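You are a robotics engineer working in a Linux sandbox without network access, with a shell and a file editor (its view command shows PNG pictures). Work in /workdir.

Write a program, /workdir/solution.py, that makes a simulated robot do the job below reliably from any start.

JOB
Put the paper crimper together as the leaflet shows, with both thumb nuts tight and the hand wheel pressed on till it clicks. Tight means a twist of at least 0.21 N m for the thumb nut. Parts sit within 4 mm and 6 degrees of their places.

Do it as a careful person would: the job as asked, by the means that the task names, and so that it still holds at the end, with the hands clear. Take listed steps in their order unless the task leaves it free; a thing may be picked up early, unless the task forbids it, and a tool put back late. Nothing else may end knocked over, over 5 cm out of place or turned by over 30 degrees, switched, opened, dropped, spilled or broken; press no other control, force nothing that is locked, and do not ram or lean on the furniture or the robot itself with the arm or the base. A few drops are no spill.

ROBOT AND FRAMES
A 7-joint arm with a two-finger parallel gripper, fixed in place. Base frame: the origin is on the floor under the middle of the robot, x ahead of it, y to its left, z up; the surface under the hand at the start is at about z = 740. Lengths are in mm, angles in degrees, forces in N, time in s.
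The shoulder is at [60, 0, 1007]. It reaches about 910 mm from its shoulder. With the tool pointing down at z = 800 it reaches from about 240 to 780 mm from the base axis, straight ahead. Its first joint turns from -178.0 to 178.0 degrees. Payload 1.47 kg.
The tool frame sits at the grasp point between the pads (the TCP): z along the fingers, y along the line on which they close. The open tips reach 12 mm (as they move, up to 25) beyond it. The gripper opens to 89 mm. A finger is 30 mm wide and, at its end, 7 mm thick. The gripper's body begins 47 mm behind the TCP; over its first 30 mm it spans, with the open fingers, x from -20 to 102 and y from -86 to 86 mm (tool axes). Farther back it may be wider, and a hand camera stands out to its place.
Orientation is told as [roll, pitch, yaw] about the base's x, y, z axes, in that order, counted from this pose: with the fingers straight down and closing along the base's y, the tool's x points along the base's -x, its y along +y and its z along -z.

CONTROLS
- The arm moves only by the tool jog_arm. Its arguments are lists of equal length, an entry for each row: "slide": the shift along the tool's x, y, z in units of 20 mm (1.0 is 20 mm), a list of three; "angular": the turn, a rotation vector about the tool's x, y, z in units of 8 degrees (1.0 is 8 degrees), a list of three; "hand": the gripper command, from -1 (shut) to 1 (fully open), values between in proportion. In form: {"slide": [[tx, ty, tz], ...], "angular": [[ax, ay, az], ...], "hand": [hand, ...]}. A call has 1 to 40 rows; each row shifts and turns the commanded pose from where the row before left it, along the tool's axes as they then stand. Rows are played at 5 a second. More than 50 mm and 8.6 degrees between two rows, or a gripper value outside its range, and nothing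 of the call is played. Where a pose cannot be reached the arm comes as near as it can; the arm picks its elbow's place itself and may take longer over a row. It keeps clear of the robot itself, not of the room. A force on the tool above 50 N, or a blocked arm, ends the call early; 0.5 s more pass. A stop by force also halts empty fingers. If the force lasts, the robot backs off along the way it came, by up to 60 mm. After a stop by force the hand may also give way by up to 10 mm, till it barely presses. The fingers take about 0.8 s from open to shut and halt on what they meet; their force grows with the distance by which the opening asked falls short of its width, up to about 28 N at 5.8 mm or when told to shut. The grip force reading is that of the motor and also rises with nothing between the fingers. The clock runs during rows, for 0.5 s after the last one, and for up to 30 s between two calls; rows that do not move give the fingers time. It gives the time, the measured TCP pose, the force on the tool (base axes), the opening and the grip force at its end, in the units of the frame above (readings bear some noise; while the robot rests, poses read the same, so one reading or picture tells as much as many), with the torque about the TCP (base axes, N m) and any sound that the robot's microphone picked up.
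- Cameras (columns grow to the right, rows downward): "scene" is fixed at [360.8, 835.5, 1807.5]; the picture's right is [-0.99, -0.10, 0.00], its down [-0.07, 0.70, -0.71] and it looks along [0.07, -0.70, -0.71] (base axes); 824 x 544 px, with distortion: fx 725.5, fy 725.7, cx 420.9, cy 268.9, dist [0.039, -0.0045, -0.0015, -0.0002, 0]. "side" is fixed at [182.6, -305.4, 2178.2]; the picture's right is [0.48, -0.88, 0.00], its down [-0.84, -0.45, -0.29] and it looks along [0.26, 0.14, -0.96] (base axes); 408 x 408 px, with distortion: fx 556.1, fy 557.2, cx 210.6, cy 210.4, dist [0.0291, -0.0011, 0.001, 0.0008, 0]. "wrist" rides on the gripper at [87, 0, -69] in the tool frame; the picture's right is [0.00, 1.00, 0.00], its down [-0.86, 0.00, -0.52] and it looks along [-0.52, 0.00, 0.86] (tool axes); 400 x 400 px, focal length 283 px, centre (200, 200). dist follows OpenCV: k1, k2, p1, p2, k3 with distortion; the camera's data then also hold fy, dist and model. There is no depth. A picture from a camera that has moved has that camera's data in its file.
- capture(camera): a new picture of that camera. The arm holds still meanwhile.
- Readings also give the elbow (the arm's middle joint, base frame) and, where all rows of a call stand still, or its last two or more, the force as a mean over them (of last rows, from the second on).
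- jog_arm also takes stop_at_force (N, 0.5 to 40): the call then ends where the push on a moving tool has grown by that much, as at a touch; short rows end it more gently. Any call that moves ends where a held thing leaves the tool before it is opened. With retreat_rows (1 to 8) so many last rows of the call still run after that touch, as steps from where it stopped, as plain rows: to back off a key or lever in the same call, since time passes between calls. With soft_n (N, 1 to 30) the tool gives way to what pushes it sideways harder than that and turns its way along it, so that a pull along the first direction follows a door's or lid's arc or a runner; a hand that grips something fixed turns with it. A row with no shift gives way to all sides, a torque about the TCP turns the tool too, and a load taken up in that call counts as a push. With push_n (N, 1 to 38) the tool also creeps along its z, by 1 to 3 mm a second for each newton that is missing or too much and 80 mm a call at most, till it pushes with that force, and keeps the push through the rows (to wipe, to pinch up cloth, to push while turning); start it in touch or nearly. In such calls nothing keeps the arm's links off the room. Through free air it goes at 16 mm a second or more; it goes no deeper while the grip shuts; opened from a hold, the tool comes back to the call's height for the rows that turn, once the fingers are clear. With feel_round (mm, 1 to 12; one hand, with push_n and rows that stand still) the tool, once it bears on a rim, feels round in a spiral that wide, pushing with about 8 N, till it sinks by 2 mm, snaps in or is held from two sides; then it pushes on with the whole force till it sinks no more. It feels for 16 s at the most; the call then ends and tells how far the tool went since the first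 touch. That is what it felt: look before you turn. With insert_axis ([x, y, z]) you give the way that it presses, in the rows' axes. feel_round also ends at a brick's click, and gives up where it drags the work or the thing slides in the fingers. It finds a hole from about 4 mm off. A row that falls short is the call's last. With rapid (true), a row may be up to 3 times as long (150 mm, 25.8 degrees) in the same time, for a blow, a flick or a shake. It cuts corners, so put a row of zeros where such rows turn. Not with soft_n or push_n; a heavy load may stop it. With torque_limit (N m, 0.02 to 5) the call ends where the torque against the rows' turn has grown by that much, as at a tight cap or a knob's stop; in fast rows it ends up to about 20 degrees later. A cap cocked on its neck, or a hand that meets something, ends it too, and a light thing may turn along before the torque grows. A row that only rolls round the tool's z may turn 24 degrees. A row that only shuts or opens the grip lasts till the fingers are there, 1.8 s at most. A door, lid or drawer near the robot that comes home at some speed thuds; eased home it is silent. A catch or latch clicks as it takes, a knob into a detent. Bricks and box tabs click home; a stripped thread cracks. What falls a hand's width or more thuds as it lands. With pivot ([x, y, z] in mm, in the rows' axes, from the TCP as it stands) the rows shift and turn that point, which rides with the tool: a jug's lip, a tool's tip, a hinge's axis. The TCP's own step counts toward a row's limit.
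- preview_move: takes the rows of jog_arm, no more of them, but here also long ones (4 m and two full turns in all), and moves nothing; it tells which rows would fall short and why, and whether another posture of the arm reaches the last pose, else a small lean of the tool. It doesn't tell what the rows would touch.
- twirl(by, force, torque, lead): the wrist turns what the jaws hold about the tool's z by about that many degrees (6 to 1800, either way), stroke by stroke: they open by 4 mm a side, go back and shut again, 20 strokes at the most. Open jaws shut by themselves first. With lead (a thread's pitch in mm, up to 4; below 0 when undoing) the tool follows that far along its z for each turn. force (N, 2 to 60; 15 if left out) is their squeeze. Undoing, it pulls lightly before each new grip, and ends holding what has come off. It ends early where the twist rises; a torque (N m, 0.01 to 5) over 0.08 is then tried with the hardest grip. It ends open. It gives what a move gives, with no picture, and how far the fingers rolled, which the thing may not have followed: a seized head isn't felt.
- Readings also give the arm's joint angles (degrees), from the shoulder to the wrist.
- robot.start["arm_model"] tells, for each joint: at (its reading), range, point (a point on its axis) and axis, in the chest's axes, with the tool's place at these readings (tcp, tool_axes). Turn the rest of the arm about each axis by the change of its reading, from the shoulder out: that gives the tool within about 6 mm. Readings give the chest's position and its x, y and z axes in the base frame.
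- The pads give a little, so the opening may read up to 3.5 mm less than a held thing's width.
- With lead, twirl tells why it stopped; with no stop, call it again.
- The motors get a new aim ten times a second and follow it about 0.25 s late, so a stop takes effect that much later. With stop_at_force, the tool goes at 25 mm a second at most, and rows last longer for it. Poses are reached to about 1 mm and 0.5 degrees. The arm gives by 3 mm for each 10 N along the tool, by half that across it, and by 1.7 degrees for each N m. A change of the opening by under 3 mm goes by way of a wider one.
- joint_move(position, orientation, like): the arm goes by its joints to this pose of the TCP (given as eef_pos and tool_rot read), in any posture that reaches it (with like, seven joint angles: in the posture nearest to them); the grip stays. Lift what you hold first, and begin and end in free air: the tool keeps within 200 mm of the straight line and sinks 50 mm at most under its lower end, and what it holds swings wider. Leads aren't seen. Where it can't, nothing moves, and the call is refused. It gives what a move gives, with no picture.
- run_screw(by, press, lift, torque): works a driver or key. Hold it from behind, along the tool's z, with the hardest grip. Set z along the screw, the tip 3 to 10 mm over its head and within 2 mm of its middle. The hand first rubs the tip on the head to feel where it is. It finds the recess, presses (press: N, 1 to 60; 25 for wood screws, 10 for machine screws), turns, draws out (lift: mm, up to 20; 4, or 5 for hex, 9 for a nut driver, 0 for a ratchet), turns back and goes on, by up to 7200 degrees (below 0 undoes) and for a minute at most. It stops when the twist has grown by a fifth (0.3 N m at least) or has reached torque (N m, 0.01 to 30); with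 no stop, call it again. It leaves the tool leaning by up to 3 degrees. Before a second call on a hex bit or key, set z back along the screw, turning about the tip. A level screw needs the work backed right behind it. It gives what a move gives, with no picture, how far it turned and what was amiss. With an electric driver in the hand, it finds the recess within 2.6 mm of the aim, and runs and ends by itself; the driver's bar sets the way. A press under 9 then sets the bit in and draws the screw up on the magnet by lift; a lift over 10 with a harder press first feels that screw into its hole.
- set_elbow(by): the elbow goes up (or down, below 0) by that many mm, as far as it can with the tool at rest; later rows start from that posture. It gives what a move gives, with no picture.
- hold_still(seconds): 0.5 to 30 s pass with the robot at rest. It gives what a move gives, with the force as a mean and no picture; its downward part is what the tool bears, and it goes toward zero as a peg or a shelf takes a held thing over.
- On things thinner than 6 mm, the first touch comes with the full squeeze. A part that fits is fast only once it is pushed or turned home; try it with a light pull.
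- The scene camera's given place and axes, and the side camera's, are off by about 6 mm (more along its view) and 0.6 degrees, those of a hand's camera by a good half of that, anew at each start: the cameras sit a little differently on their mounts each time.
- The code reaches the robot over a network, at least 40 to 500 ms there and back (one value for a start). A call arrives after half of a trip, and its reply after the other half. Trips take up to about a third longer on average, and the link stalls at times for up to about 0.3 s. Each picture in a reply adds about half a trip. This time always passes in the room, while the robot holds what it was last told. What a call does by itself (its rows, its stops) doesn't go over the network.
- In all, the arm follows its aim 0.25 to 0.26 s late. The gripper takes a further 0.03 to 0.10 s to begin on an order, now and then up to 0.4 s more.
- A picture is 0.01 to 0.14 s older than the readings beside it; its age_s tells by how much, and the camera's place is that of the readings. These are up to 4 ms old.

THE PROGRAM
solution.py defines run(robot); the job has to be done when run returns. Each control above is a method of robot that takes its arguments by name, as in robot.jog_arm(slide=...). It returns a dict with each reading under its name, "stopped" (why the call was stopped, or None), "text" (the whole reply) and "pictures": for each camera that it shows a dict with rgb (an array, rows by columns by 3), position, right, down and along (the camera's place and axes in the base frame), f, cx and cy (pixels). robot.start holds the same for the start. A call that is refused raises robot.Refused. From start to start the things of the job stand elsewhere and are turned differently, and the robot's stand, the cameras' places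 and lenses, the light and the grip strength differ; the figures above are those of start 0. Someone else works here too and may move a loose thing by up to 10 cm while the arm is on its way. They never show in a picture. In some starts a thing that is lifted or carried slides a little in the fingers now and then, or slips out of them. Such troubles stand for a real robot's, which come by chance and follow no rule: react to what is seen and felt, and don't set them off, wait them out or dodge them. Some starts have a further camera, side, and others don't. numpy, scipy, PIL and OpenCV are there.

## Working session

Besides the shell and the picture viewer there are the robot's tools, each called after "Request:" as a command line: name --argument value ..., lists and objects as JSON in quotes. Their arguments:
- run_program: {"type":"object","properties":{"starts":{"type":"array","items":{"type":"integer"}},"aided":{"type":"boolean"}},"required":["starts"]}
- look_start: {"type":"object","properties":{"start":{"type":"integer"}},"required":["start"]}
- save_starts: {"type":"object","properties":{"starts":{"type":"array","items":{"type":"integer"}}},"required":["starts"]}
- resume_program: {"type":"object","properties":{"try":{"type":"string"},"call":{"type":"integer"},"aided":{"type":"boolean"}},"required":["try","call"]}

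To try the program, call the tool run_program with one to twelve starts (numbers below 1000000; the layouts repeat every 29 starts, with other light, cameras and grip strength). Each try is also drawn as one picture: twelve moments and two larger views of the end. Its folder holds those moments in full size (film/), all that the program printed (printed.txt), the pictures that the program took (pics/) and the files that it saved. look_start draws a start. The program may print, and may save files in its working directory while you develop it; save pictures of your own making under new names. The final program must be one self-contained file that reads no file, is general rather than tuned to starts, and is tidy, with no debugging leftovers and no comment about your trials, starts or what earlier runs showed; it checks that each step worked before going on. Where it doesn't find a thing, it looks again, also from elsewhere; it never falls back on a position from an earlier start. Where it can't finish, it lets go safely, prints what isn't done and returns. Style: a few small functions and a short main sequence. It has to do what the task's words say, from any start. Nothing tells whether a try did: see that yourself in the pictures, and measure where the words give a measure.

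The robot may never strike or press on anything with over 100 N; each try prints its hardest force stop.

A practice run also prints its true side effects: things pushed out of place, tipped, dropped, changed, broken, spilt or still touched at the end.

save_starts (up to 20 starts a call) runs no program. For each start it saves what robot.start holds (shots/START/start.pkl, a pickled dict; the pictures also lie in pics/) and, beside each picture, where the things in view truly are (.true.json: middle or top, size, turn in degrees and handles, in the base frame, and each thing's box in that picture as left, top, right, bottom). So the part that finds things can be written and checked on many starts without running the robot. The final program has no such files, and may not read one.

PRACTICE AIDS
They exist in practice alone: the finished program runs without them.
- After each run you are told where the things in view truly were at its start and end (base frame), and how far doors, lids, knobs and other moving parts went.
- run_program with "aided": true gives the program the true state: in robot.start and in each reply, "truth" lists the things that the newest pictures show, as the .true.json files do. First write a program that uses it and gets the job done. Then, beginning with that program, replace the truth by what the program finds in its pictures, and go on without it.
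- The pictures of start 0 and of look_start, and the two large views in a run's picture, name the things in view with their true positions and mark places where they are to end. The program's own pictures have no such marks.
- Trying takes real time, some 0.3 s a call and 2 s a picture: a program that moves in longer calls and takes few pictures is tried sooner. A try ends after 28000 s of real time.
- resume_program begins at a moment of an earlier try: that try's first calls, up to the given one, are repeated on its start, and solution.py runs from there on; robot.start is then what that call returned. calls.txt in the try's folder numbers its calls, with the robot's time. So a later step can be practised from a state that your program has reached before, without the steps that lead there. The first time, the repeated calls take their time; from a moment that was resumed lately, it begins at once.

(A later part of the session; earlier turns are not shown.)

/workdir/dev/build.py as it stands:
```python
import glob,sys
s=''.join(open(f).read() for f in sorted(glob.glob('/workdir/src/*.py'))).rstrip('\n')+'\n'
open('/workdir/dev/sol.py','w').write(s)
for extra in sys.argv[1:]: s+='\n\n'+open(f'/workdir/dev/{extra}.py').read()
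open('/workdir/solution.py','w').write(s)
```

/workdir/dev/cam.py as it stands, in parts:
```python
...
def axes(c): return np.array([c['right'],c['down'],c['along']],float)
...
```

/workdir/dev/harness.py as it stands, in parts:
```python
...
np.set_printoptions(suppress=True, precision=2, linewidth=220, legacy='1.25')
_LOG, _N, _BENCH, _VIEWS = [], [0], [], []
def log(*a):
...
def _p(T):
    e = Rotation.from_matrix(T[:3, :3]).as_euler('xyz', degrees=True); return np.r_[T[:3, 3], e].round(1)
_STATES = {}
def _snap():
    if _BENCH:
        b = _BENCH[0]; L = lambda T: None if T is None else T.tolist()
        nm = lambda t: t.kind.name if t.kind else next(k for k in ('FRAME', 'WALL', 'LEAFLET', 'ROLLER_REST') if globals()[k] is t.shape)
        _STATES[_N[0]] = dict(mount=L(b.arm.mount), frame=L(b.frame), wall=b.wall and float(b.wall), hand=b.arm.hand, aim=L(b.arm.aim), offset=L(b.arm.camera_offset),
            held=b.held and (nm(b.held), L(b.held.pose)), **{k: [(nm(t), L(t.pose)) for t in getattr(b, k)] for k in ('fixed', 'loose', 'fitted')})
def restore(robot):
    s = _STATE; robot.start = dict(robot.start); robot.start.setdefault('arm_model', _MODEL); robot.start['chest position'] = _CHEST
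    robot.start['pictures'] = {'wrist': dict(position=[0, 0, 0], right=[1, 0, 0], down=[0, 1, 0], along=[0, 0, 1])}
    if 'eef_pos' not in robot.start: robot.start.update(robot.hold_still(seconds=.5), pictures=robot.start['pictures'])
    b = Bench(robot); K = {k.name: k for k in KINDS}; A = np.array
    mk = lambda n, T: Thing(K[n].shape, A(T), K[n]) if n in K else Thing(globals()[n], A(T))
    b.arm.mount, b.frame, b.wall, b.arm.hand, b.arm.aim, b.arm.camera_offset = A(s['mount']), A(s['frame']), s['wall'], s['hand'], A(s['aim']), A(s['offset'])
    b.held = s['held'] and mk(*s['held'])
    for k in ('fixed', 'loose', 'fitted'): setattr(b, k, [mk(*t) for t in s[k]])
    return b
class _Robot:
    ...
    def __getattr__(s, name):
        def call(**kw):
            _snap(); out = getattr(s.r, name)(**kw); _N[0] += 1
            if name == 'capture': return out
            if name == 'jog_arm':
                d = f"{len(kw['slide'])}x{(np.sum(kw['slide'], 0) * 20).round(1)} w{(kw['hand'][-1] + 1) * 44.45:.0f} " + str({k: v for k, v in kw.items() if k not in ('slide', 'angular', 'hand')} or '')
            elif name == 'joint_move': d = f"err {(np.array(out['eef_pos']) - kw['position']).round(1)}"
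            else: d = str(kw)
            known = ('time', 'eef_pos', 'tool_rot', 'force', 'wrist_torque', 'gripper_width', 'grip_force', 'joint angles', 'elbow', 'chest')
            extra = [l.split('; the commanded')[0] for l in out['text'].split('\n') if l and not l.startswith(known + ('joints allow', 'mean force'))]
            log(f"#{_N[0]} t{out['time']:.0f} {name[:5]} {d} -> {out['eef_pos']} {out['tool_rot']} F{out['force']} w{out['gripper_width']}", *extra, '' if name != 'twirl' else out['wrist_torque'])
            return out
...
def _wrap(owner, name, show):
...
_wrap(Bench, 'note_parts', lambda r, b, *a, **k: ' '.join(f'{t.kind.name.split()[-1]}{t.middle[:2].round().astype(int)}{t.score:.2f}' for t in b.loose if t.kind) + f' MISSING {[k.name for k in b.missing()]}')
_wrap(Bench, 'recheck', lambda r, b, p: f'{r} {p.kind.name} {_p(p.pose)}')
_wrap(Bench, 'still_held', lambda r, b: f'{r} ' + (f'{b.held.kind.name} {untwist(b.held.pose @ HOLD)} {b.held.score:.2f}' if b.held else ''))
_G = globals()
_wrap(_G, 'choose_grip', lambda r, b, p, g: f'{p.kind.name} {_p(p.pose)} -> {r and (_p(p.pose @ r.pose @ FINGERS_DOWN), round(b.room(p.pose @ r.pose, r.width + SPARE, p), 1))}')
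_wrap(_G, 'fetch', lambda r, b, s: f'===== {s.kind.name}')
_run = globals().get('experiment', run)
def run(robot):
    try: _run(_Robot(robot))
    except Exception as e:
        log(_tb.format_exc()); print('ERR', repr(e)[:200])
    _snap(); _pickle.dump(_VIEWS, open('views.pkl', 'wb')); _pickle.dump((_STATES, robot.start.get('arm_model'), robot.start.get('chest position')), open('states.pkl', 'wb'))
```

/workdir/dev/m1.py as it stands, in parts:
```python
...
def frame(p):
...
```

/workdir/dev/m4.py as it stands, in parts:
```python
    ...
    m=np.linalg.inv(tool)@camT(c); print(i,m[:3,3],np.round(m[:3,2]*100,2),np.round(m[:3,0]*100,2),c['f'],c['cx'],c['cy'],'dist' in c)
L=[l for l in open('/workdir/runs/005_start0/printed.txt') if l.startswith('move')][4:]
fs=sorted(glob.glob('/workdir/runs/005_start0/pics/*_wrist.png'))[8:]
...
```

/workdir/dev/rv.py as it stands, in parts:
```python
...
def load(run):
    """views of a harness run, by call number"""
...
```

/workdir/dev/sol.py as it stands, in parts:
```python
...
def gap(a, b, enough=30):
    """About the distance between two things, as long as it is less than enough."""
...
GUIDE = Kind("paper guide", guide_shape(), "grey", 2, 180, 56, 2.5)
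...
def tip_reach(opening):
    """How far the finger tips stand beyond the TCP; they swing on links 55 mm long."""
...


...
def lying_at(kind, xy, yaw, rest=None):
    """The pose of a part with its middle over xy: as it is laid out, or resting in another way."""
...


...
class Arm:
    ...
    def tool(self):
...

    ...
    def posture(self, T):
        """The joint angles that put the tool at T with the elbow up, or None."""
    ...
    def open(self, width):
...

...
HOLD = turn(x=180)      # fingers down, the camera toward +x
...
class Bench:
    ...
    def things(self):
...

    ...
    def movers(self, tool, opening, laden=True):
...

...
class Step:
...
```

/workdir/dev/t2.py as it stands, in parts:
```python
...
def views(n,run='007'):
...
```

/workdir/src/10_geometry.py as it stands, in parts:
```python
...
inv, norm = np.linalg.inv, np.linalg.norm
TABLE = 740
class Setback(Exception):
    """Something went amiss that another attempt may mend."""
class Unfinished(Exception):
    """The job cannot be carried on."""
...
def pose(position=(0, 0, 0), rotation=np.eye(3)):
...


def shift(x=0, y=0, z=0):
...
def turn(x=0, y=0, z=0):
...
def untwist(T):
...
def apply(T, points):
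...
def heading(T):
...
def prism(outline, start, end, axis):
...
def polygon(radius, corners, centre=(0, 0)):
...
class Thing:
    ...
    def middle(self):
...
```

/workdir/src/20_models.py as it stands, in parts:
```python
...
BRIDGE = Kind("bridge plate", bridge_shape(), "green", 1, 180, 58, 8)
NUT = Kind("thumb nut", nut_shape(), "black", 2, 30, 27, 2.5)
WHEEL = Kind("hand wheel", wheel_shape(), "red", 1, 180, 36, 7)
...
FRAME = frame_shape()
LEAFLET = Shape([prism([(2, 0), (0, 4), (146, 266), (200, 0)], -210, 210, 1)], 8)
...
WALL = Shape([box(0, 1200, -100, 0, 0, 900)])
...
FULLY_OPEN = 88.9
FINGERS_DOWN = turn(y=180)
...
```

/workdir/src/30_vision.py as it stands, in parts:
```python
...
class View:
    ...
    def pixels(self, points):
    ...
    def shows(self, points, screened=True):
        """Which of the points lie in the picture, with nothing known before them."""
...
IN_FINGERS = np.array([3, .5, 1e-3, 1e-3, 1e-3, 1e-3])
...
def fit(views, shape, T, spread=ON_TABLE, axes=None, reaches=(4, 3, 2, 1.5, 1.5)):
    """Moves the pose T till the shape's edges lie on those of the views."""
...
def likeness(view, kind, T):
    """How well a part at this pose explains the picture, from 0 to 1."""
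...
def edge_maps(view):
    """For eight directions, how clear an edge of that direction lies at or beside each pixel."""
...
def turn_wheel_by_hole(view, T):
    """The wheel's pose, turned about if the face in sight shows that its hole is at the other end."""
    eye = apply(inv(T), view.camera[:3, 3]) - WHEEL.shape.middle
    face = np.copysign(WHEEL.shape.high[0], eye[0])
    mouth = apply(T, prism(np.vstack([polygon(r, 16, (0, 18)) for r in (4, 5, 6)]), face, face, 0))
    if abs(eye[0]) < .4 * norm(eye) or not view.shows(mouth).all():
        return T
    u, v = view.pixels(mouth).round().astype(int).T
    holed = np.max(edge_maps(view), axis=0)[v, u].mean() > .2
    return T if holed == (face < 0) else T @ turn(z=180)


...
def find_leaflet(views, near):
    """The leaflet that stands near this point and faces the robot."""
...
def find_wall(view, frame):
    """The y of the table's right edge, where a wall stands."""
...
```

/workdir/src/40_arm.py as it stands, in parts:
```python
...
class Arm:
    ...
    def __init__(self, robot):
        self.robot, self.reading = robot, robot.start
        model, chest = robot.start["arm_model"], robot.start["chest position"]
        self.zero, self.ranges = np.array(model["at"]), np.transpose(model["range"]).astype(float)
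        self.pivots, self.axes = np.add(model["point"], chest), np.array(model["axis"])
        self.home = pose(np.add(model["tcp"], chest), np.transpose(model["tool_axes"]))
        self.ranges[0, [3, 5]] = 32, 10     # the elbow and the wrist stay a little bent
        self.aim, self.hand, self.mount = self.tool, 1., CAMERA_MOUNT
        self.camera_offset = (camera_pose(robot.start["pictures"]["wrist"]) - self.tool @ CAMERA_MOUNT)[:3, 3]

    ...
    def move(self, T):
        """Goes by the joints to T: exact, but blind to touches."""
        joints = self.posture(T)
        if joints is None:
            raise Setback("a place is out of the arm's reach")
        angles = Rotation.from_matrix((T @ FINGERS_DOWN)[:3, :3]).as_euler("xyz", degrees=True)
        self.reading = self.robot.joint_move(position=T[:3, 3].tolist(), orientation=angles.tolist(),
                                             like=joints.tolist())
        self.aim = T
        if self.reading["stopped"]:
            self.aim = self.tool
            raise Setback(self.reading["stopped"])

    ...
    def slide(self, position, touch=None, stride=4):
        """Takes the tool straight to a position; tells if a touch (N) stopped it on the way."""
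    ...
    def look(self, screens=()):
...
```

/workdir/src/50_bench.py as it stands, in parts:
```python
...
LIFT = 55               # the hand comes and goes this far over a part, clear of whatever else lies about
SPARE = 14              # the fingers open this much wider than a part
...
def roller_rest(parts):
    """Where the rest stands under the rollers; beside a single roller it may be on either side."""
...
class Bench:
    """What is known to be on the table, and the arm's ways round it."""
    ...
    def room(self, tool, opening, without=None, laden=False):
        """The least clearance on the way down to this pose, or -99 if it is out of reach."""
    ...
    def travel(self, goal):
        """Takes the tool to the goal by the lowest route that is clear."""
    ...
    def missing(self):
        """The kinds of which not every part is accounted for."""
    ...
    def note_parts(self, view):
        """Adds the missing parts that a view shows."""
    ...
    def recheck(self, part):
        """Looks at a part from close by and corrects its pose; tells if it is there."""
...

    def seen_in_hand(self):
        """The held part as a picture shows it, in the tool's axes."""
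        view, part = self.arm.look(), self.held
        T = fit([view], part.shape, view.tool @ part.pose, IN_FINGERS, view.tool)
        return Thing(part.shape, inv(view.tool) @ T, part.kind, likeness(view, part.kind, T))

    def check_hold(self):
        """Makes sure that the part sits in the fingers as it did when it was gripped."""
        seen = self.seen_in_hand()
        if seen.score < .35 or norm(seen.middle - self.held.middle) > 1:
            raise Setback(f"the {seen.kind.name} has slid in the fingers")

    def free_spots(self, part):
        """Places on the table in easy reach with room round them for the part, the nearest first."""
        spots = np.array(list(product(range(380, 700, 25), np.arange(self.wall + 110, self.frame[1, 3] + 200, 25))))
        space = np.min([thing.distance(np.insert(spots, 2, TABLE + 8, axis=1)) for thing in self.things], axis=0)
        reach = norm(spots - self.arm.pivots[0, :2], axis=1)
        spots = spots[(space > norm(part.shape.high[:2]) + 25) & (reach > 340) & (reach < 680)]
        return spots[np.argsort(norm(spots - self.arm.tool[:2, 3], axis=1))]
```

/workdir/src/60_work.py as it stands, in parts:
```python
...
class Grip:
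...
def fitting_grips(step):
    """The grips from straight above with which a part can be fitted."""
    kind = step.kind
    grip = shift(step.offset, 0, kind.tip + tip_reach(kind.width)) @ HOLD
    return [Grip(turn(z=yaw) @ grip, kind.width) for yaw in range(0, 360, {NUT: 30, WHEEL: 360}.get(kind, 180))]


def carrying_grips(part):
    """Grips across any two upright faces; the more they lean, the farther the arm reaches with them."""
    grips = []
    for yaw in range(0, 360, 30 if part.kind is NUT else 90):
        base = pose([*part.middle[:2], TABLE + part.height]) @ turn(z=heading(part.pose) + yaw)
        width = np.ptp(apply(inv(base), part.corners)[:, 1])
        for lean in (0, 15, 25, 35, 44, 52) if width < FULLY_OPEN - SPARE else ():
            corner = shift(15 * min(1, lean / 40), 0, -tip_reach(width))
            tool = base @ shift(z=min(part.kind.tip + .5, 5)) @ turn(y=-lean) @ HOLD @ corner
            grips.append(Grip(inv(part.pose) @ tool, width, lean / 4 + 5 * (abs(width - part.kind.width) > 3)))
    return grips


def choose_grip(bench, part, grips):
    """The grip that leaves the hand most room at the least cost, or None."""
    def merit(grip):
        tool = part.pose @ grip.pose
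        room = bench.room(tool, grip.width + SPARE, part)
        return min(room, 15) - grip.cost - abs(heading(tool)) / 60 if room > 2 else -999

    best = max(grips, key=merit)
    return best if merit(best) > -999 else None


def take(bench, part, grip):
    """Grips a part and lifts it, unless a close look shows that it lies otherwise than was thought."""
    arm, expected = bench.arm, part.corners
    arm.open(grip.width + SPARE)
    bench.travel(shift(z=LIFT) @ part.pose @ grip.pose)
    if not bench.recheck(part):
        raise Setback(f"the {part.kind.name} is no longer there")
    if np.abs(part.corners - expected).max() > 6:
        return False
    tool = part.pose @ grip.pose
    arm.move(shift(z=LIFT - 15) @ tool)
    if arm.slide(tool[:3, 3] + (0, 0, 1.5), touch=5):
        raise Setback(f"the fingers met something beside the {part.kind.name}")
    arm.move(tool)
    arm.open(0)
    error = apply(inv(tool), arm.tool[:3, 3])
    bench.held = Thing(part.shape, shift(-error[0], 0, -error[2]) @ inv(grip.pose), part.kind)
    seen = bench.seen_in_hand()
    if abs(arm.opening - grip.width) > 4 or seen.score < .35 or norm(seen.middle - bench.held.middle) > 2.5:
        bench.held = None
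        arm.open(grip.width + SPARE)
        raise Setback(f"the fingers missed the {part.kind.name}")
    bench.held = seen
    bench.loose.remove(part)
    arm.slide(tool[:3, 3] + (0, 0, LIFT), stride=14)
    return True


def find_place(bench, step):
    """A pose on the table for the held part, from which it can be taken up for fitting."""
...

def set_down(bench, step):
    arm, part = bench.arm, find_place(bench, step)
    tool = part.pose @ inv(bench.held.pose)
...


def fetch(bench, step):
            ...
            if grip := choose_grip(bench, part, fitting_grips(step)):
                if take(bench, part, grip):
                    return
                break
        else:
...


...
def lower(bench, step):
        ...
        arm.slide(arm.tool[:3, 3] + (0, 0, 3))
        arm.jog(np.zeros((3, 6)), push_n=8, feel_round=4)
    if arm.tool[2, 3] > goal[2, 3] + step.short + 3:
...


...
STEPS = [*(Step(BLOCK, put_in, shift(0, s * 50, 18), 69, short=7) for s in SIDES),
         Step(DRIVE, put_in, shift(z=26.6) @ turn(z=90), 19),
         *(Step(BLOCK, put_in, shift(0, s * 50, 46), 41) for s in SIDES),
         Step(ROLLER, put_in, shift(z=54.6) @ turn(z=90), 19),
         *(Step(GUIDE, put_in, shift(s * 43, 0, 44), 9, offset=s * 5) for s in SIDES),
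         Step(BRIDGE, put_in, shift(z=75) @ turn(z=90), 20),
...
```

```bash
cd /workdir && python - <<'E'
def sub(f,a,b):
    s=open(f).read(); assert s.count(a)==1,(f,a,s.count(a)); open(f,'w').write(s.replace(a,b))
sub('src/30_vision.py','''    mouth = apply(T, prism(np.vstack([polygon(r, 16, (0, 18)) for r in (4, 5, 6)]), face, face, 0))
    if abs(eye[0]) < .4 * norm(eye) or not view.shows(mouth).all():
        return T
    u, v = view.pixels(mouth).round().astype(int).T
    holed = np.max(edge_maps(view), axis=0)[v, u].mean() > .2
    return T if holed == (face < 0) else T @ turn(z=180)
''','''    disc = np.vstack([polygon(r, 16) for r in range(1, 9)])
    points = apply(T, np.insert(disc, 0, face, axis=1) + WHEEL.shape.middle)
    if abs(eye[0]) < .4 * norm(eye) or not view.shows(points).all():
        return T
    u, v = view.pixels(points).round().astype(int).T
    colour, shading = view.image[v, u, :2], np.c_[np.ones(len(disc)), disc, disc ** 2, disc.prod(1)]
    detail = colour - shading @ np.linalg.lstsq(shading, colour, rcond=None)[0]
    holed = norm(detail.std(0)) > .085 * norm(colour.mean(0))
    return T if holed == (face < 0) else T @ turn(z=180)
''')
sub('src/50_bench.py','''        T = fit([view], part.shape, view.tool @ part.pose, IN_FINGERS, view.tool)
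''','''        T = fit([view], part.shape, view.tool @ part.pose, IN_FINGERS, view.tool)
        T = turn_wheel_by_hole(view, T) if part.kind is WHEEL else T
''')
sub('src/50_bench.py','norm(seen.middle - self.held.middle) > 1:','np.abs(seen.corners - self.held.corners).max() > 1:')
sub('src/60_work.py','norm(seen.middle - bench.held.middle) > 2.5:','np.abs(seen.corners - bench.held.corners).max() > 2.5:')
s=open('dev/harness.py').read()
a=s.index("_wrap(Bench, 'recheck'"); b=s.index("_run = globals()")
s=s[:a]+'''_wrap(Bench, 'recheck', lambda r, b, p: f'{r} {p.kind.name} {_p(p.pose)}')
def _inhand(r, b):
    v = _LAST[0]; T = fit([v], r.shape, v.tool @ b.held.pose, np.array([3, .5, 3, 1e-3, 5, 1e-3]), v.tool)
    s = f'{r.kind.name} d{r.middle - b.held.middle} s{r.score:.2f} free{untwist(inv(v.tool) @ T @ inv(b.held.pose))[[0, 2, 4]]} s{likeness(v, r.kind, T):.2f}'
    tr = [t for t in _TRUTH[0] if t['name'] == r.kind.name]
    if tr:
        t = min(tr, key=lambda t: norm(t['centre'] - v.tool[:3, 3])); s += f" TRUE {apply(inv(v.tool), t['centre']).round(1)} vs {r.middle.round(1)} tilt {t['tilt']}"
    return s
_wrap(Bench, 'seen_in_hand', _inhand)
_G = globals()
_wrap(_G, 'choose_grip', lambda r, b, p, g: f'{p.kind.name} {_p(p.pose)} of {len(g)} -> {r and (_p(p.pose @ r.pose @ FINGERS_DOWN), round(r.width), round(b.room(p.pose @ r.pose, r.width + SPARE, p), 1))}')
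_wrap(_G, 'fetch', lambda r, b, s: f'----- holds {s.kind.name}')
_wrap(_G, 'set_down', lambda r, b, s: f'----- SETDOWN {b.loose[-1].kind.name} {_p(b.loose[-1].pose)}')
_wrap(_G, 'is_fitted', lambda r, b, s: f'===== {r} {s.kind.name} {untwist(inv(b.last[1]) @ b.last[0].pose)} s{b.last[0].score:.2f}')
def _setback(self, *a): log(f'   @{_N[0]} !!!!! SETBACK', *a)
Setback.__init__ = _setback
'''+s[b:]
s=s.replace("_LOG, _N, _BENCH, _VIEWS = [], [0], [], []","_LOG, _N, _BENCH, _VIEWS, _LAST, _TRUTH = [], [0], [], [], [0], [[]]")
s=s.replace("            if name == 'capture': return out\n","            if name == 'capture':\n                _TRUTH[0] = out.get('truth') or []\n                if isinstance(_TRUTH[0], dict): _TRUTH[0] = _TRUTH[0].get('things', [])\n                return out\n")
s=s.replace("    b = _BENCH[0]\n    _VIEWS.append(dict(n=_N[0],","    b = _BENCH[0]; _LAST[0] = v\n    _VIEWS.append(dict(n=_N[0], truth=_TRUTH[0], fixed=[(_nm(t), t.pose) for t in b.fixed],")
s=s.replace("_STATES = {}\n","_STATES = {}\n_nm = lambda t: t.kind.name if t.kind else next(k for k in ('FRAME', 'WALL', 'LEAFLET', 'ROLLER_REST') if globals()[k] is t.shape)\n")
s=s.replace("        nm = lambda t: t.kind.name if t.kind else next(k for k in ('FRAME', 'WALL', 'LEAFLET', 'ROLLER_REST') if globals()[k] is t.shape)\n","        nm = _nm\n")
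s=s.replace("('fixed', 'loose', 'fitted')","('fixed', 'rest', 'loose', 'fitted')").replace("[mk(*t) for t in s[k]]","[mk(*t) for t in s.get(k, [])]")
s=s.replace("    for k in ('fixed', 'rest', 'loose', 'fitted'): setattr","    b.surveys = 1\n    for k in ('fixed', 'rest', 'loose', 'fitted'): setattr")
open('dev/harness.py','w').write(s)
E
python dev/build.py harness && cat > dev/plan.py <<'E'
"""offline: which grips exist for every part of the layouts whose survey views are saved"""
from t2 import *
cal=pickle.load(open('cal007.pkl','rb'))
class R: pass
def bench_for(n):
    vs=views(n); m,F=cal[n]
    for v in vs: v.mount=m
    r=R(); r.start=pickle.load(open(f'../shots/{n}/start.pkl','rb')); b=Bench(r)
    b.frame=F; b.wall=find_wall(vs[4],F); L=find_leaflet(vs[1:5],F[:3,3]+(165,0,0)); L2=find_leaflet(vs[1:3],L[:3,3]+(0,570,0))
    b.fixed=[Thing(FRAME,F),Thing(WALL,shift(0,b.wall,TABLE)),Thing(LEAFLET,L),Thing(LEAFLET,L2)]
    for v in vs[1:5]: v.screens+=b.fixed; b.note_parts(v)
    b.rest=roller_rest(b.loose); return b
if __name__=='__main__':
  for n in [int(a) for a in sys.argv[1:]] or [0,1,2,3,4,5,6,7,8,9,21,22]:
    b=bench_for(n); print(n,'missing',[k.name for k in b.missing()],len(b.rest))
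    for p in list(b.loose):
        st=next(s for s in STEPS if s.kind is p.kind); t0=time.time()
        if p.kind is WHEEL and heading(p.pose)>0: p.pose=p.pose@turn(z=180)
        if choose_grip(b,p,fitting_grips(st)): continue
        g=choose_grip(b,p,carrying_grips(p)); s=f'   {p.kind.name} {p.middle[:2].round()} {heading(p.pose):.0f}'
        if g:
            T=p.pose@g.pose; s+=f' lean {np.degrees(np.arccos(-T[2,2].clip(-1,1))):.0f} head {heading(T):.0f} w{g.width:.0f} room {b.room(T,g.width+SPARE,p):.0f} j{b.arm.posture(T).round()}'
            b.loose.remove(p); b.held=Thing(p.shape,inv(g.pose),p.kind); b.arm.reading=dict(b.arm.reading,eef_pos=T[:3,3],gripper_width=g.width)
            q=find_place(b,st); s+=f' -> {q.middle[:2].round()} j{b.arm.posture(q.pose@g.pose).round()}'; b.held=None; b.loose.append(p)
        else: s+=' NO GRIP'
        print(s,f'{time.time()-t0:.1f}s')
E
cd dev && python plan.py
```

```text
0 missing [] 1
   bearing block [768. 174.] 36 lean 15 head 36 w18 room 16 j[ 13.  56.   0.  70.   9.  41. -29.] -> [505. -12.] j[ -0.  13.   0. 143.  35.  13. -63.] 0.6s
   hand wheel [ 699. -356.] -102 lean 15 head -102 w36 room 21 j[-25.  69.   0.  42. -16.  66.  83.] -> [ 630. -362.] j[-33.  44.   0.  91.   1.  29.  -4.] 0.5s
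1 missing [] 1
   hand wheel [ 800. -331.] -115 lean 25 head -25 w25 room 22 j[-24.  72.   0.  45.  -0.  38.   1.] -> [ 630. -358.] j[-34.  43.   0.  96.  35.  24. -64.] 0.5s
   thumb nut [ 718. -358.] 10 lean 15 head 10 w27 room 30 j[-31.  64.   0.  54.  13.  51. -48.] -> [ 630. -358.] j[-32.  44.   0.  92.   1.  29.  -3.] 1.6s
2 missing [] 1
   paper guide [ 689. -429.] -7 lean 44 head -97 w44 room 28 j[-24.  70.   0.  50. -51.  58. 101.] -> [ 630. -361.] j[ -35.   42.    0.   99.   89.   23. -116.] 0.5s
3 missing [] 1
4 missing [] 1
   bridge plate [ 513. -123.] 147 lean 44 head -33 w58 room 7 j[ -13.   15.    0.  140. -142.   22.  158.] -> [ 480. -237.] j[ -34.   17.    0.  138.  119.   26. -148.] 0.3s
   paper guide [ 721. -402.] 124 lean 25 head -56 w56 room 23 j[-29.  62.   0.  62. -19.  34.  40.] -> [ 630. -362.] j[-34.  44.   0.  95.  35.  24. -64.] 0.5s
5 missing [] 1
   paper guide [ 785. -327.] 175 lean 25 head -5 w56 room 3 j[-26.  68.   0.  52.  14.  37. -30.] -> [ 605. -290.] j[-28.  35.   0. 111.  44.  17. -68.] 0.7s
   hand wheel [ 745. -244.] -131 lean 15 head 49 w36 room 9 j[-24.  65.   0.  50.  16.  61. -80.] -> [ 655. -315.] j[-29.  45.   0.  89.  13.  33. -40.] 0.6s
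6 missing [] 1
   paper guide [ 716. -260.] 69 lean 35 head -111 w56 room 2 j[-11.  75.   0.  36. -35.  79. 110.] -> [ 530. -308.] j[-34.  28.   0. 121. -94.  14. 115.] 0.5s
   hand wheel [ 753. -420.] -82 lean 35 head 8 w25 room 21 j[-36.  74.   0.  43.  36.  43. -66.] -> [ 580. -433.] j[-43.  43.   0.  96.  60.  27. -95.] 0.5s
7 missing [] 1
   thumb nut [ 622. -518.] 17 lean 15 head -13 w27 room 11 j[-45.  68.   0.  47.  10.  53. -37.] -> [ 530. -483.] j[-47.  45.   0.  91.   8.  30. -23.] 1.6s
8 missing [] 1
   paper guide [ 632. -502.] 124 lean 25 head -56 w56 room 18 j[-40.  58.   0.  71. -14.  27.  26.] -> [ 480. -232.] j[ -34.   20.    0.  132.   54.   28. -112.] 0.5s
   hand wheel [ 789. -415.] -86 lean 44 head 4 w25 room 18 j[-34.  77.   0.  40.  48.  35. -71.] -> [ 630. -357.] j[ -35.   41.    0.  100.   90.   23. -116.] 0.5s
9 missing [] 1
   paper guide [ 821. -355.] 118 NO GRIP 0.5s
21 missing [] 1
   bearing block [778.  69.] 115 lean 44 head -65 w18 room 11 j[ 17.  63.   0.  60. -51.  62. 110.] -> [680.  -8.] j[   1.   34.    0.  112. -103.   22.  127.] 0.4s
   hand wheel [ 718. -428.] -82 lean 25 head 8 w25 room 24 j[-37.  71.   0.  44.  23.  49. -58.] -> [ 580. -433.] j[-39.  42.   0. 101.  17.  13. -25.] 0.5s
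   thumb nut [ 752. -506.] 28 lean 44 head -32 w27 room 12 j[-36.  77.   0.  46.  13.  13. -16.] -> [ 580. -433.] j[ -45.   43.    0.   98.   81.   30. -115.] 1.7s
22 missing ['hand wheel'] 1
   bridge plate [ 653. -428.] 15 lean 15 head 15 w58 room 22 j[-39.  61.   0.  59.  15.  52. -62.] -> [ 530. -434.] j[-43.  39.   0. 101.   8.  25. -20.] 0.3s
   paper guide [ 771. -476.] 33 lean 52 head -57 w44 room 3 j[-32.  77.   0.  44. -65.  21.  79.] -> [ 505. -434.] j[ -46.   34.    0.  113.  145.   22. -157.] 0.5s
```

```bash
cd /workdir/dev && cat > t8.py <<'E'
from plan import *
import sol
def report(b,p,leans=(35,44,52,60),skews=(0,-15,15)):
    for yaw in range(0,360,90):
      for sk in skews:
        base=pose([*p.middle[:2],TABLE])@turn(z=heading(p.pose)+yaw); w=np.ptp(apply(inv(base),p.corners)[:,1]); out=[]
        for lean in leans:
            T=base@turn(z=sk)@shift(z=3)@turn(y=-lean)@HOLD@shift(15*min(1,lean/40),0,-tip_reach(w))
            r=b.room(T,w+SPARE,p)
            if r>-99:
                j=b.arm.posture(T); m=b.movers(T,w+SPARE)[0]; worst=min((t for t in b.things if t is not p),key=lambda t:gap(m,t))
                out.append(f'{lean}:{r:.0f}({worst.kind.name.split()[-1] if worst.kind else "fixed%d"%b.things.index(worst)},j4 {j[3]:.0f} j6 {j[5]:.0f} h{m.height:.0f})')
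        if out: print('   ',round(heading(base)),sk,round(w),*out)
b=bench_for(9); p=[p for p in b.loose if p.middle[0]>800][0]; print(p.middle,[ (t.pose[:2,3],heading(t.pose)) for t in b.fixed]); report(b,p)
b=bench_for(22); p=[p for p in b.loose if p.middle[0]>760][0]; print(p.middle,[ (t.pose[:2,3],heading(t.pose)) for t in b.fixed]); report(b,p)
p=Thing(WHEEL.shape,lying_at(WHEEL,np.array([884,-291.]),-52),WHEEL); b.loose.append(p); print('wheel'); report(b,p)
b=bench_for(5); p=[p for p in b.loose if p.middle[0]>780][0]; print(p.middle,[ (t.pose[:2,3],heading(t.pose)) for t in b.fixed]); report(b,p,(15,25,35,44))
b=bench_for(6); p=[p for p in b.loose if p.kind is GUIDE and p.middle[0]>700][0]; print(p.middle,[ (t.pose[:2,3],heading(t.pose)) for t in b.fixed]); report(b,p,(0,15,25,35,44))
E
python t8.py
```

```text
[ 820.66 -354.63  748.  ] [(array([617.96, -60.19]), np.float64(-0.0021883284205793997)), (array([   0.  , -496.19]), np.float64(0.0)), (array([779.59, -29.24]), np.float64(2.194845327903629)), (array([771. , 490.3]), np.float64(0.10299483536620171))]
    -62 0 56 52:-2(fixed2,j4 41 j6 37 h5) 60:-7(fixed2,j4 46 j6 37 h5)
    -62 15 56 44:5(wheel,j4 48 j6 23 h5) 52:-5(wheel,j4 53 j6 19 h5) 60:-12(wheel,j4 54 j6 21 h5)
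    28 -15 44 52:20(wheel,j4 42 j6 37 h4) 60:11(wheel,j4 46 j6 38 h4)
[ 771.29 -475.63  748.  ] [(array([ 667.83, -109.97]), np.float64(0.023550025046613233)), (array([   0.  , -543.97]), np.float64(0.0)), (array([786.07, -50.1 ]), np.float64(13.03086004583259)), (array([775.31, 413.7 ]), np.float64(-23.186229677904723))]
    -57 0 44 52:3(plate,j4 44 j6 21 h4) 60:-9(plate,j4 47 j6 21 h4)
    -57 15 44 44:14(plate,j4 46 j6 14 h5)
wheel
    -52 15 36 60:-33(fixed2,j4 36 j6 15 h4)
[ 784.71 -326.9   748.  ] [(array([ 617.82, -109.87]), np.float64(0.019799167499794285)), (array([   0.  , -549.87]), np.float64(0.0)), (array([787.31, -71.06]), np.float64(0.5262333378625226)), (array([770.69, 440.98]), np.float64(0.14553748366663852))]
    -95 15 44 44:-23(fixed2,j4 36 j6 56 h5)
    -5 0 56 25:3(fixed2,j4 52 j6 37 h4) 35:4(fixed2,j4 65 j6 21 h5) 44:4(fixed2,j4 69 j6 14 h5)
    -5 -15 56 25:1(fixed2,j4 55 j6 33 h4) 35:1(fixed2,j4 70 j6 13 h5)
    -5 15 56 25:1(fixed2,j4 41 j6 47 h4) 35:1(fixed2,j4 57 j6 34 h5) 44:4(fixed2,j4 64 j6 29 h5)
[ 715.74 -260.27  748.  ] [(array([ 617.99, -160.18]), np.float64(-0.04416758473563851)), (array([   0.  , -593.18]), np.float64(0.0)), (array([ 778.42, -156.28]), np.float64(1.069229656775795)), (array([771.13, 390.84]), np.float64(0.10334802440826449))]
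    69 0 56 0:-4(fixed0,j4 51 j6 65 h6) 15:-0(fixed0,j4 48 j6 68 h4) 25:1(fixed0,j4 42 j6 73 h4)
    69 -15 56 0:-3(fixed0,j4 51 j6 65 h6) 15:-3(fixed0,j4 59 j6 59 h4) 25:-2(fixed0,j4 61 j6 59 h4) 35:-1(fixed0,j4 61 j6 61 h5) 44:-0(fixed0,j4 60 j6 65 h5)
    69 15 56 0:6(fixed0,j4 51 j6 65 h6)
    159 -15 44 0:-14(fixed0,j4 51 j6 65 h5)
    159 15 44 0:14(fixed0,j4 51 j6 65 h5)
    -111 0 56 0:-4(fixed0,j4 51 j6 65 h6) 15:0(fixed0,j4 49 j6 67 h4) 25:1(fixed0,j4 44 j6 72 h4) 35:2(fixed0,j4 36 j6 79 h5)
    -111 -15 56 0:-3(fixed0,j4 51 j6 65 h6)
    -111 15 56 0:6(fixed0,j4 51 j6 65 h6) 15:-1(fixed0,j4 60 j6 58 h4) 25:-5(fixed0,j4 62 j6 58 h4) 35:-5(fixed0,j4 63 j6 60 h5) 44:-5(fixed0,j4 62 j6 64 h5)
    -21 0 44 0:0(fixed2,j4 51 j6 65 h5) 15:-6(fixed0,j4 81 j6 34 h3) 25:-14(fixed0,j4 93 j6 16 h3)
    -21 -15 44 0:8(fixed2,j4 51 j6 65 h5) 15:-4(fixed0,j4 80 j6 35 h3) 25:-15(fixed0,j4 91 j6 19 h3)
    -21 15 44 0:-2(fixed2,j4 51 j6 65 h5) 15:5(fixed0,j4 80 j6 35 h3) 25:-1(fixed0,j4 91 j6 19 h3)
```

```bash
cd /workdir && python - <<'E'
def sub(f,a,b):
    s=open(f).read(); assert s.count(a)==1,(f,a,s.count(a)); open(f,'w').write(s.replace(a,b))
f='src/60_work.py'
s=open(f).read()
a=s.index('def carrying_grips'); b=s.index('def set_down')
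s=s[:a]+'''def carrying_grips(part):
    """Grips across any two upright faces. Leaning, askew or at the near end, they reach farther."""
    grips, kind = [], part.kind
    squares, skews = (range(0, 360, 30), [0]) if kind is NUT else (range(0, 360, 90), [0, -14, 14, -28, 28])
    for square, skew in product(squares, skews):
        base = pose([*part.middle[:2], TABLE + part.height]) @ turn(z=heading(part.pose) + square + skew)
        width = np.ptp(apply(inv(base), part.corners)[:, 1])
        for lean, back in product((0, 15, 25, 35, 44, 52, 59), (0, 7)) if width < FULLY_OPEN - SPARE else ():
            corner = shift(15 * min(1, lean / 40), 0, -tip_reach(width))
            tool = base @ shift(-back, 0, min(kind.tip + .5, 5)) @ turn(y=-lean) @ HOLD @ corner
            grips.append(Grip(inv(part.pose) @ tool, width, lean / 5 + abs(skew) / 3 + back + 3 * (square % 180 == 90)))
    return grips


def choose_grip(bench, part, grips):
    """The grip that leaves the hand most room at the least cost, or None."""
    best, most = None, -np.inf
    for grip in sorted(grips, key=lambda grip: grip.cost):
        if 24 - grip.cost > most:
            tool = part.pose @ grip.pose
            room = bench.room(tool, grip.width + SPARE, part)
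            merit = 2 * min(room, 12) - grip.cost - abs(heading(tool)) / 60
            if room > 2.5 and merit > most:
                best, most = grip, merit
    return best


def take(bench, part, grip, exact):
    """Grips a part and lifts it, unless a close look shows that it lies otherwise than was thought."""
    arm, expected = bench.arm, part.corners
    arm.open(grip.width + SPARE)
    bench.travel(shift(z=LIFT) @ part.pose @ grip.pose)
    if not bench.recheck(part):
        raise Setback(f"the {part.kind.name} is no longer there")
    if np.abs(part.corners - expected).max() > 6:
        return False
    tool = part.pose @ grip.pose
    arm.move(shift(z=LIFT - 15) @ tool)
    if arm.slide(tool[:3, 3] + (0, 0, 1.5), touch=5):
        raise Setback(f"the fingers met something beside the {part.kind.name}")
    arm.move(tool)
    arm.open(0)
    error = apply(inv(tool), arm.tool[:3, 3])
    bench.held = Thing(part.shape, shift(-error[0], 0, -error[2]) @ inv(grip.pose), part.kind)
    if not .55 * grip.width < arm.opening < grip.width + 4 or exact and not bench.holds_within(2.5):
        bench.held = None
        arm.open(grip.width + SPARE)
        raise Setback(f"the fingers missed the {part.kind.name}")
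    bench.loose.remove(part)
    arm.slide(tool[:3, 3] + (0, 0, LIFT), stride=14)
    return True


def find_place(bench, step):
    """A pose on the table for the held part, from which it can be taken up for fitting."""
    arm, held = bench.arm, bench.held

    def effort(part):
        joints = arm.posture(part.pose @ inv(held.pose))
        return np.inf if joints is None else np.abs(joints - arm.joints).max()

    for xy in bench.free_spots(held)[:60]:
        parts = [Thing(held.shape, lying_at(held.kind, xy, yaw, turn()), held.kind) for yaw in range(0, 360, 20)]
        for part in sorted(parts, key=effort)[:6]:
            if bench.room(part.pose @ inv(held.pose), arm.opening + SPARE, laden=True) > 8 and (
                    held.kind is not step.kind or choose_grip(bench, part, fitting_grips(step))):
                return part
    raise Unfinished(f"there is no room to set the {held.kind.name} down")


'''+s[b:]
open(f,'w').write(s)
sub(f,'''                if take(bench, part, grip):
                    return
''','''                if take(bench, part, grip, exact=True):
                    return
''')
sub(f,'''            if take(bench, part, grip):
                set_down''','''            if take(bench, part, grip, exact=False):
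                set_down''')
f='src/50_bench.py'
s=open(f).read()
a=s.index('    def seen_in_hand'); b=s.index('    def free_spots')
s=s[:a]+'''    def seen_in_hand(self):
        """The held part as a picture shows it, in the tool's axes."""
        view, part = self.arm.look(), self.held
        T = fit([view], part.shape, view.tool @ part.pose, IN_FINGERS, view.tool)
        T = turn_wheel_by_hole(view, T) if part.kind is WHEEL else T
        return Thing(part.shape, inv(view.tool) @ T, part.kind, likeness(view, part.kind, T))

    def holds_within(self, tolerance):
        """Tells if the part sits in the fingers as was thought, and if so notes just how."""
        seen = self.seen_in_hand()
        if seen.score < .35 or np.abs(seen.corners - self.held.corners).max() > tolerance:
            return False
        self.held = seen
        return True

    def check_hold(self):
        if not self.holds_within(1):
            raise Setback(f"the {self.held.kind.name} has slid in the fingers")

'''+s[b:]
open(f,'w').write(s)
sub('src/40_arm.py','''        self.reading = self.robot.joint_move(position=T[:3, 3].tolist(), orientation=angles.tolist(),
                                             like=joints.tolist())
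''','''        try:
            self.reading = self.robot.joint_move(position=T[:3, 3].tolist(), orientation=angles.tolist(),
                                                 like=joints.tolist())
        except self.robot.Refused as refusal:
            raise Setback(str(refusal)) from None
''')
sub('src/40_arm.py','= 32, 10 ','= 30, 5 ')
sub('dev/plan.py',"    b=bench_for(n); print(","    b=bench_for(n)\n    if n==22: b.loose.append(Thing(WHEEL.shape,lying_at(WHEEL,np.array([884,-291.]),-52),WHEEL))\n    print(")
E
python dev/build.py harness; cd dev; python plan.py
```

```text
0 missing [] 1
   bearing block [768. 174.] 36 lean 15 head 36 w18 room 16 j[ 13.  56.   0.  70.   9.  41. -29.] -> [505. -12.] j[ -2.  13.   0. 142.  36.  17. -75.] 0.2s
   hand wheel [ 699. -356.] -102 lean 15 head -102 w36 room 21 j[-25.  69.   0.  42. -16.  66.  83.] -> [ 630. -362.] j[-34.  46.   0.  88.  15.  35. -45.] 0.3s
1 missing [] 1
   hand wheel [ 800. -331.] -115 lean 25 head -25 w25 room 22 j[-24.  72.   0.  45.  -0.  38.   1.] -> [ 630. -358.] j[-32.  42.   0.  99.  31.  18. -50.] 0.7s
   thumb nut [ 718. -358.] 10 lean 15 head 10 w27 room 30 j[-31.  64.   0.  54.  13.  51. -48.] -> [ 630. -358.] j[-34.  45.   0.  88.  15.  34. -45.] 0.7s
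2 missing [] 1
   paper guide [ 689. -429.] -7 lean 44 head -97 w44 room 28 j[-24.  70.   0.  50. -51.  58. 101.] -> [ 630. -361.] j[-23.  47.   0.  89. -65.  45. 116.] 1.6s
3 missing [] 1
4 missing [] 1
   bridge plate [ 513. -123.] 147 lean 59 head -33 w58 room 9 j[  -6.   17.    0.  149. -148.   46.  171.] -> [ 480. -237.] j[ -6.  32.   0. 122. -72.  64. 151.] 0.8s
   paper guide [ 721. -402.] 124 lean 15 head -56 w56 room 12 j[-30.  73.   0.  39.  -8.  55.  30.] -> [ 630. -362.] j[-28.  55.   0.  68. -18.  59. 101.] 0.3s
5 missing [] 1
   paper guide [ 785. -327.] 175 lean 44 head 23 w70 room 12 j[-31.  70.   0.  52.  55.  43. -90.] -> [ 605. -290.] j[ -38.   39.    0.  104.   72.   42. -125.] 2.7s
   hand wheel [ 745. -244.] -131 lean 25 head -41 w25 room 12 j[-18.  51.   0.  83. -23.  25.  41.] -> [ 655. -315.] j[-28.  42.   0. 100.  27.  16. -43.] 0.6s
6 missing [] 1
   paper guide [ 716. -260.] 69 lean 0 head 173 w56 room 12 j[-22.  64.   0.  51.   0.  65. 165.] -> [ 530. -308.] j[-33.  33.   0. 106.   0.  40.  63.] 0.8s
   hand wheel [ 753. -420.] -82 lean 35 head 8 w25 room 21 j[-36.  74.   0.  43.  36.  43. -66.] -> [ 580. -433.] j[-34.  45.   0.  91. -55.  36. 100.] 0.9s
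7 missing [] 1
   thumb nut [ 622. -518.] 17 lean 15 head -13 w27 room 11 j[-45.  68.   0.  47.  10.  53. -37.] -> [ 530. -483.] j[-48.  46.   0.  88.  16.  36. -50.] 0.8s
8 missing [] 1
   paper guide [ 632. -502.] 124 lean 25 head -56 w56 room 18 j[-40.  58.   0.  71. -14.  27.  26.] -> [ 480. -232.] j[ -31.   19.    0.  134.   61.   22. -107.] 0.3s
   hand wheel [ 789. -415.] -86 lean 44 head 4 w25 room 18 j[-34.  77.   0.  40.  48.  35. -71.] -> [ 630. -357.] j[ -43.   48.    0.   87.   61.   49. -117.] 1.2s
9 missing [] 1
   paper guide [ 821. -355.] 118 lean 35 head -34 w70 room 13 j[-24.  78.   0.  39. -12.  29.  19.] -> [ 580. -386.] j[-35.  40.   0. 103. -69.  22.  99.] 2.4s
21 missing [] 1
   bearing block [778.  69.] 115 lean 44 head -65 w18 room 11 j[ 17.  63.   0.  60. -51.  62. 110.] -> [680.  -8.] j[ 10.  39.   0. 102. -68.  45. 124.] 1.0s
   hand wheel [ 718. -428.] -82 lean 25 head 8 w25 room 24 j[-37.  71.   0.  44.  23.  49. -58.] -> [ 580. -433.] j[-41.  43.   0.  96.  34.  23. -60.] 0.6s
   thumb nut [ 752. -506.] 28 lean 44 head -32 w27 room 12 j[-36.  77.   0.  46.  13.  13. -16.] -> [ 580. -433.] j[ -45.   43.    0.   98.   81.   30. -115.] 1.6s
22 missing [] 1
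   bridge plate [ 653. -428.] 15 lean 15 head 15 w58 room 22 j[-39.  61.   0.  59.  15.  52. -62.] -> [ 530. -434.] j[-44.  40.   0. 100.  13.  27. -35.] 0.2s
   paper guide [ 771. -476.] 33 lean 44 head -57 w44 room 15 j[-32.  82.   0.  34. -39.  28.  54.] -> [ 505. -434.] j[ -48.   35.    0.  111.   96.   26. -126.] 1.5s
   hand wheel [ 884. -291.] -52 lean 59 head 10 w39 room 6 j[-24.  84.   0.  33.  74.  30. -91.] -> [ 530. -359.] j[ -56.   40.    0.  109.   82.   58. -143.] 4.8s
```

```bash
cd /workdir/dev && cat > t8.py <<'E'
from plan import *
b=bench_for(4); p=[p for p in b.loose if p.kind is BRIDGE][0]; print(p.middle,heading(p.pose),b.frame[:2,3])
for off in (-20,-10,0,10,20):
  for g in fitting_grips(Step(BRIDGE,0,0,0,offset=off)):
    T=p.pose@g.pose; m=b.movers(T,g.width+SPARE)[0]; worst=min((t for t in b.things if t is not p),key=lambda t:gap(m,t))
    print(off,round(heading(T)),round(b.room(T,g.width+SPARE,p),1),worst.kind.name if worst.kind else b.things.index(worst),b.arm.posture(T))
E
python t8.py
```

```text
[ 513.06 -122.76  750.  ] 147.16942463356764 [618.01 -59.8 ]
-20 147 1.1 0 [ -15.88   22.07    0.    124.38   -0.     33.55 -163.05]
-20 -33 12.6 0 [-14.39  16.68   0.   132.96  -0.    30.35  18.45]
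-10 147 1.1 0 [ -15.53   20.72    0.    126.57   -0.     32.71 -162.7 ]
-10 -33 6.1 0 [-14.78  18.02   0.   130.9   -0.    31.08  18.05]
0 147 1.0 0 [ -15.17   19.38    0.    128.73   -0.     31.89 -162.34]
0 -33 1.0 0 [-15.16  19.35   0.   128.77  -0.    31.87  17.67]
10 147 6.1 0 [ -14.79   18.05    0.    130.86   -0.     31.09 -161.96]
10 -33 1.1 0 [-15.52  20.69   0.   126.61  -0.    32.69  17.31]
20 147 12.6 0 [ -14.4    16.71    0.    132.93   -0.     30.37 -161.57]
20 -33 1.1 0 [-15.87  22.05   0.   124.43  -0.    33.53  16.96]
```

```bash
cd /workdir && python - <<'E'
def sub(f,a,b):
    s=open(f).read(); assert s.count(a)==1,(f,a,s.count(a)); open(f,'w').write(s.replace(a,b))
sub('src/60_work.py','''    grip = shift(step.offset, 0, kind.tip + tip_reach(kind.width)) @ HOLD
    return [Grip(turn(z=yaw) @ grip, kind.width) for yaw in range(0, 360, {NUT: 30, WHEEL: 360}.get(kind, 180))]
''','''    yaws = range(0, 360, {NUT: 30, WHEEL: 360}.get(kind, 180))
    asides = (0, -16, 16) if kind.shape.high[0] > 50 else (0,)
    return [Grip(turn(z=yaw) @ shift(step.offset + x, 0, kind.tip + tip_reach(kind.width)) @ HOLD, kind.width, abs(x) / 2)
            for yaw, x in product(yaws, asides)]
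''')
E
python dev/build.py harness
cat > dev/sum.py <<'E'
"""sum.py RUN: short digest of each try's log"""
import sys,glob,re
for d in sorted(glob.glob(f'/workdir/runs/{sys.argv[1]}_start*'),key=lambda s:int(s.split('start')[-1])):
    n=int(d.split('start')[-1])
    try: L=open(d+'/log.txt').read().split('\n')
    except FileNotFoundError: print(n,'no log'); continue
    t=[l.split()[1] for l in L if l.startswith('#')]
    print(f'{n}(L{n%29}) {t[-1]} fitted {sum("===== True" in l for l in L)} setdowns {sum("SETDOWN" in l for l in L)}',open(d+'/printed.txt').read().strip()[:110])
    for l in L:
        if 'SETBACK' in l or 'Error' in l: print('     ',l.strip().replace('!!!!! SETBACK','')[:130])
        elif 'feel_round' in l: print('     ',l.split()[0],'feel')
        elif 'heard' in l and 'snap' not in l: print('     ',l.split()[0],l[l.index('heard'):][:60])
E
```

```text
(no output)
```

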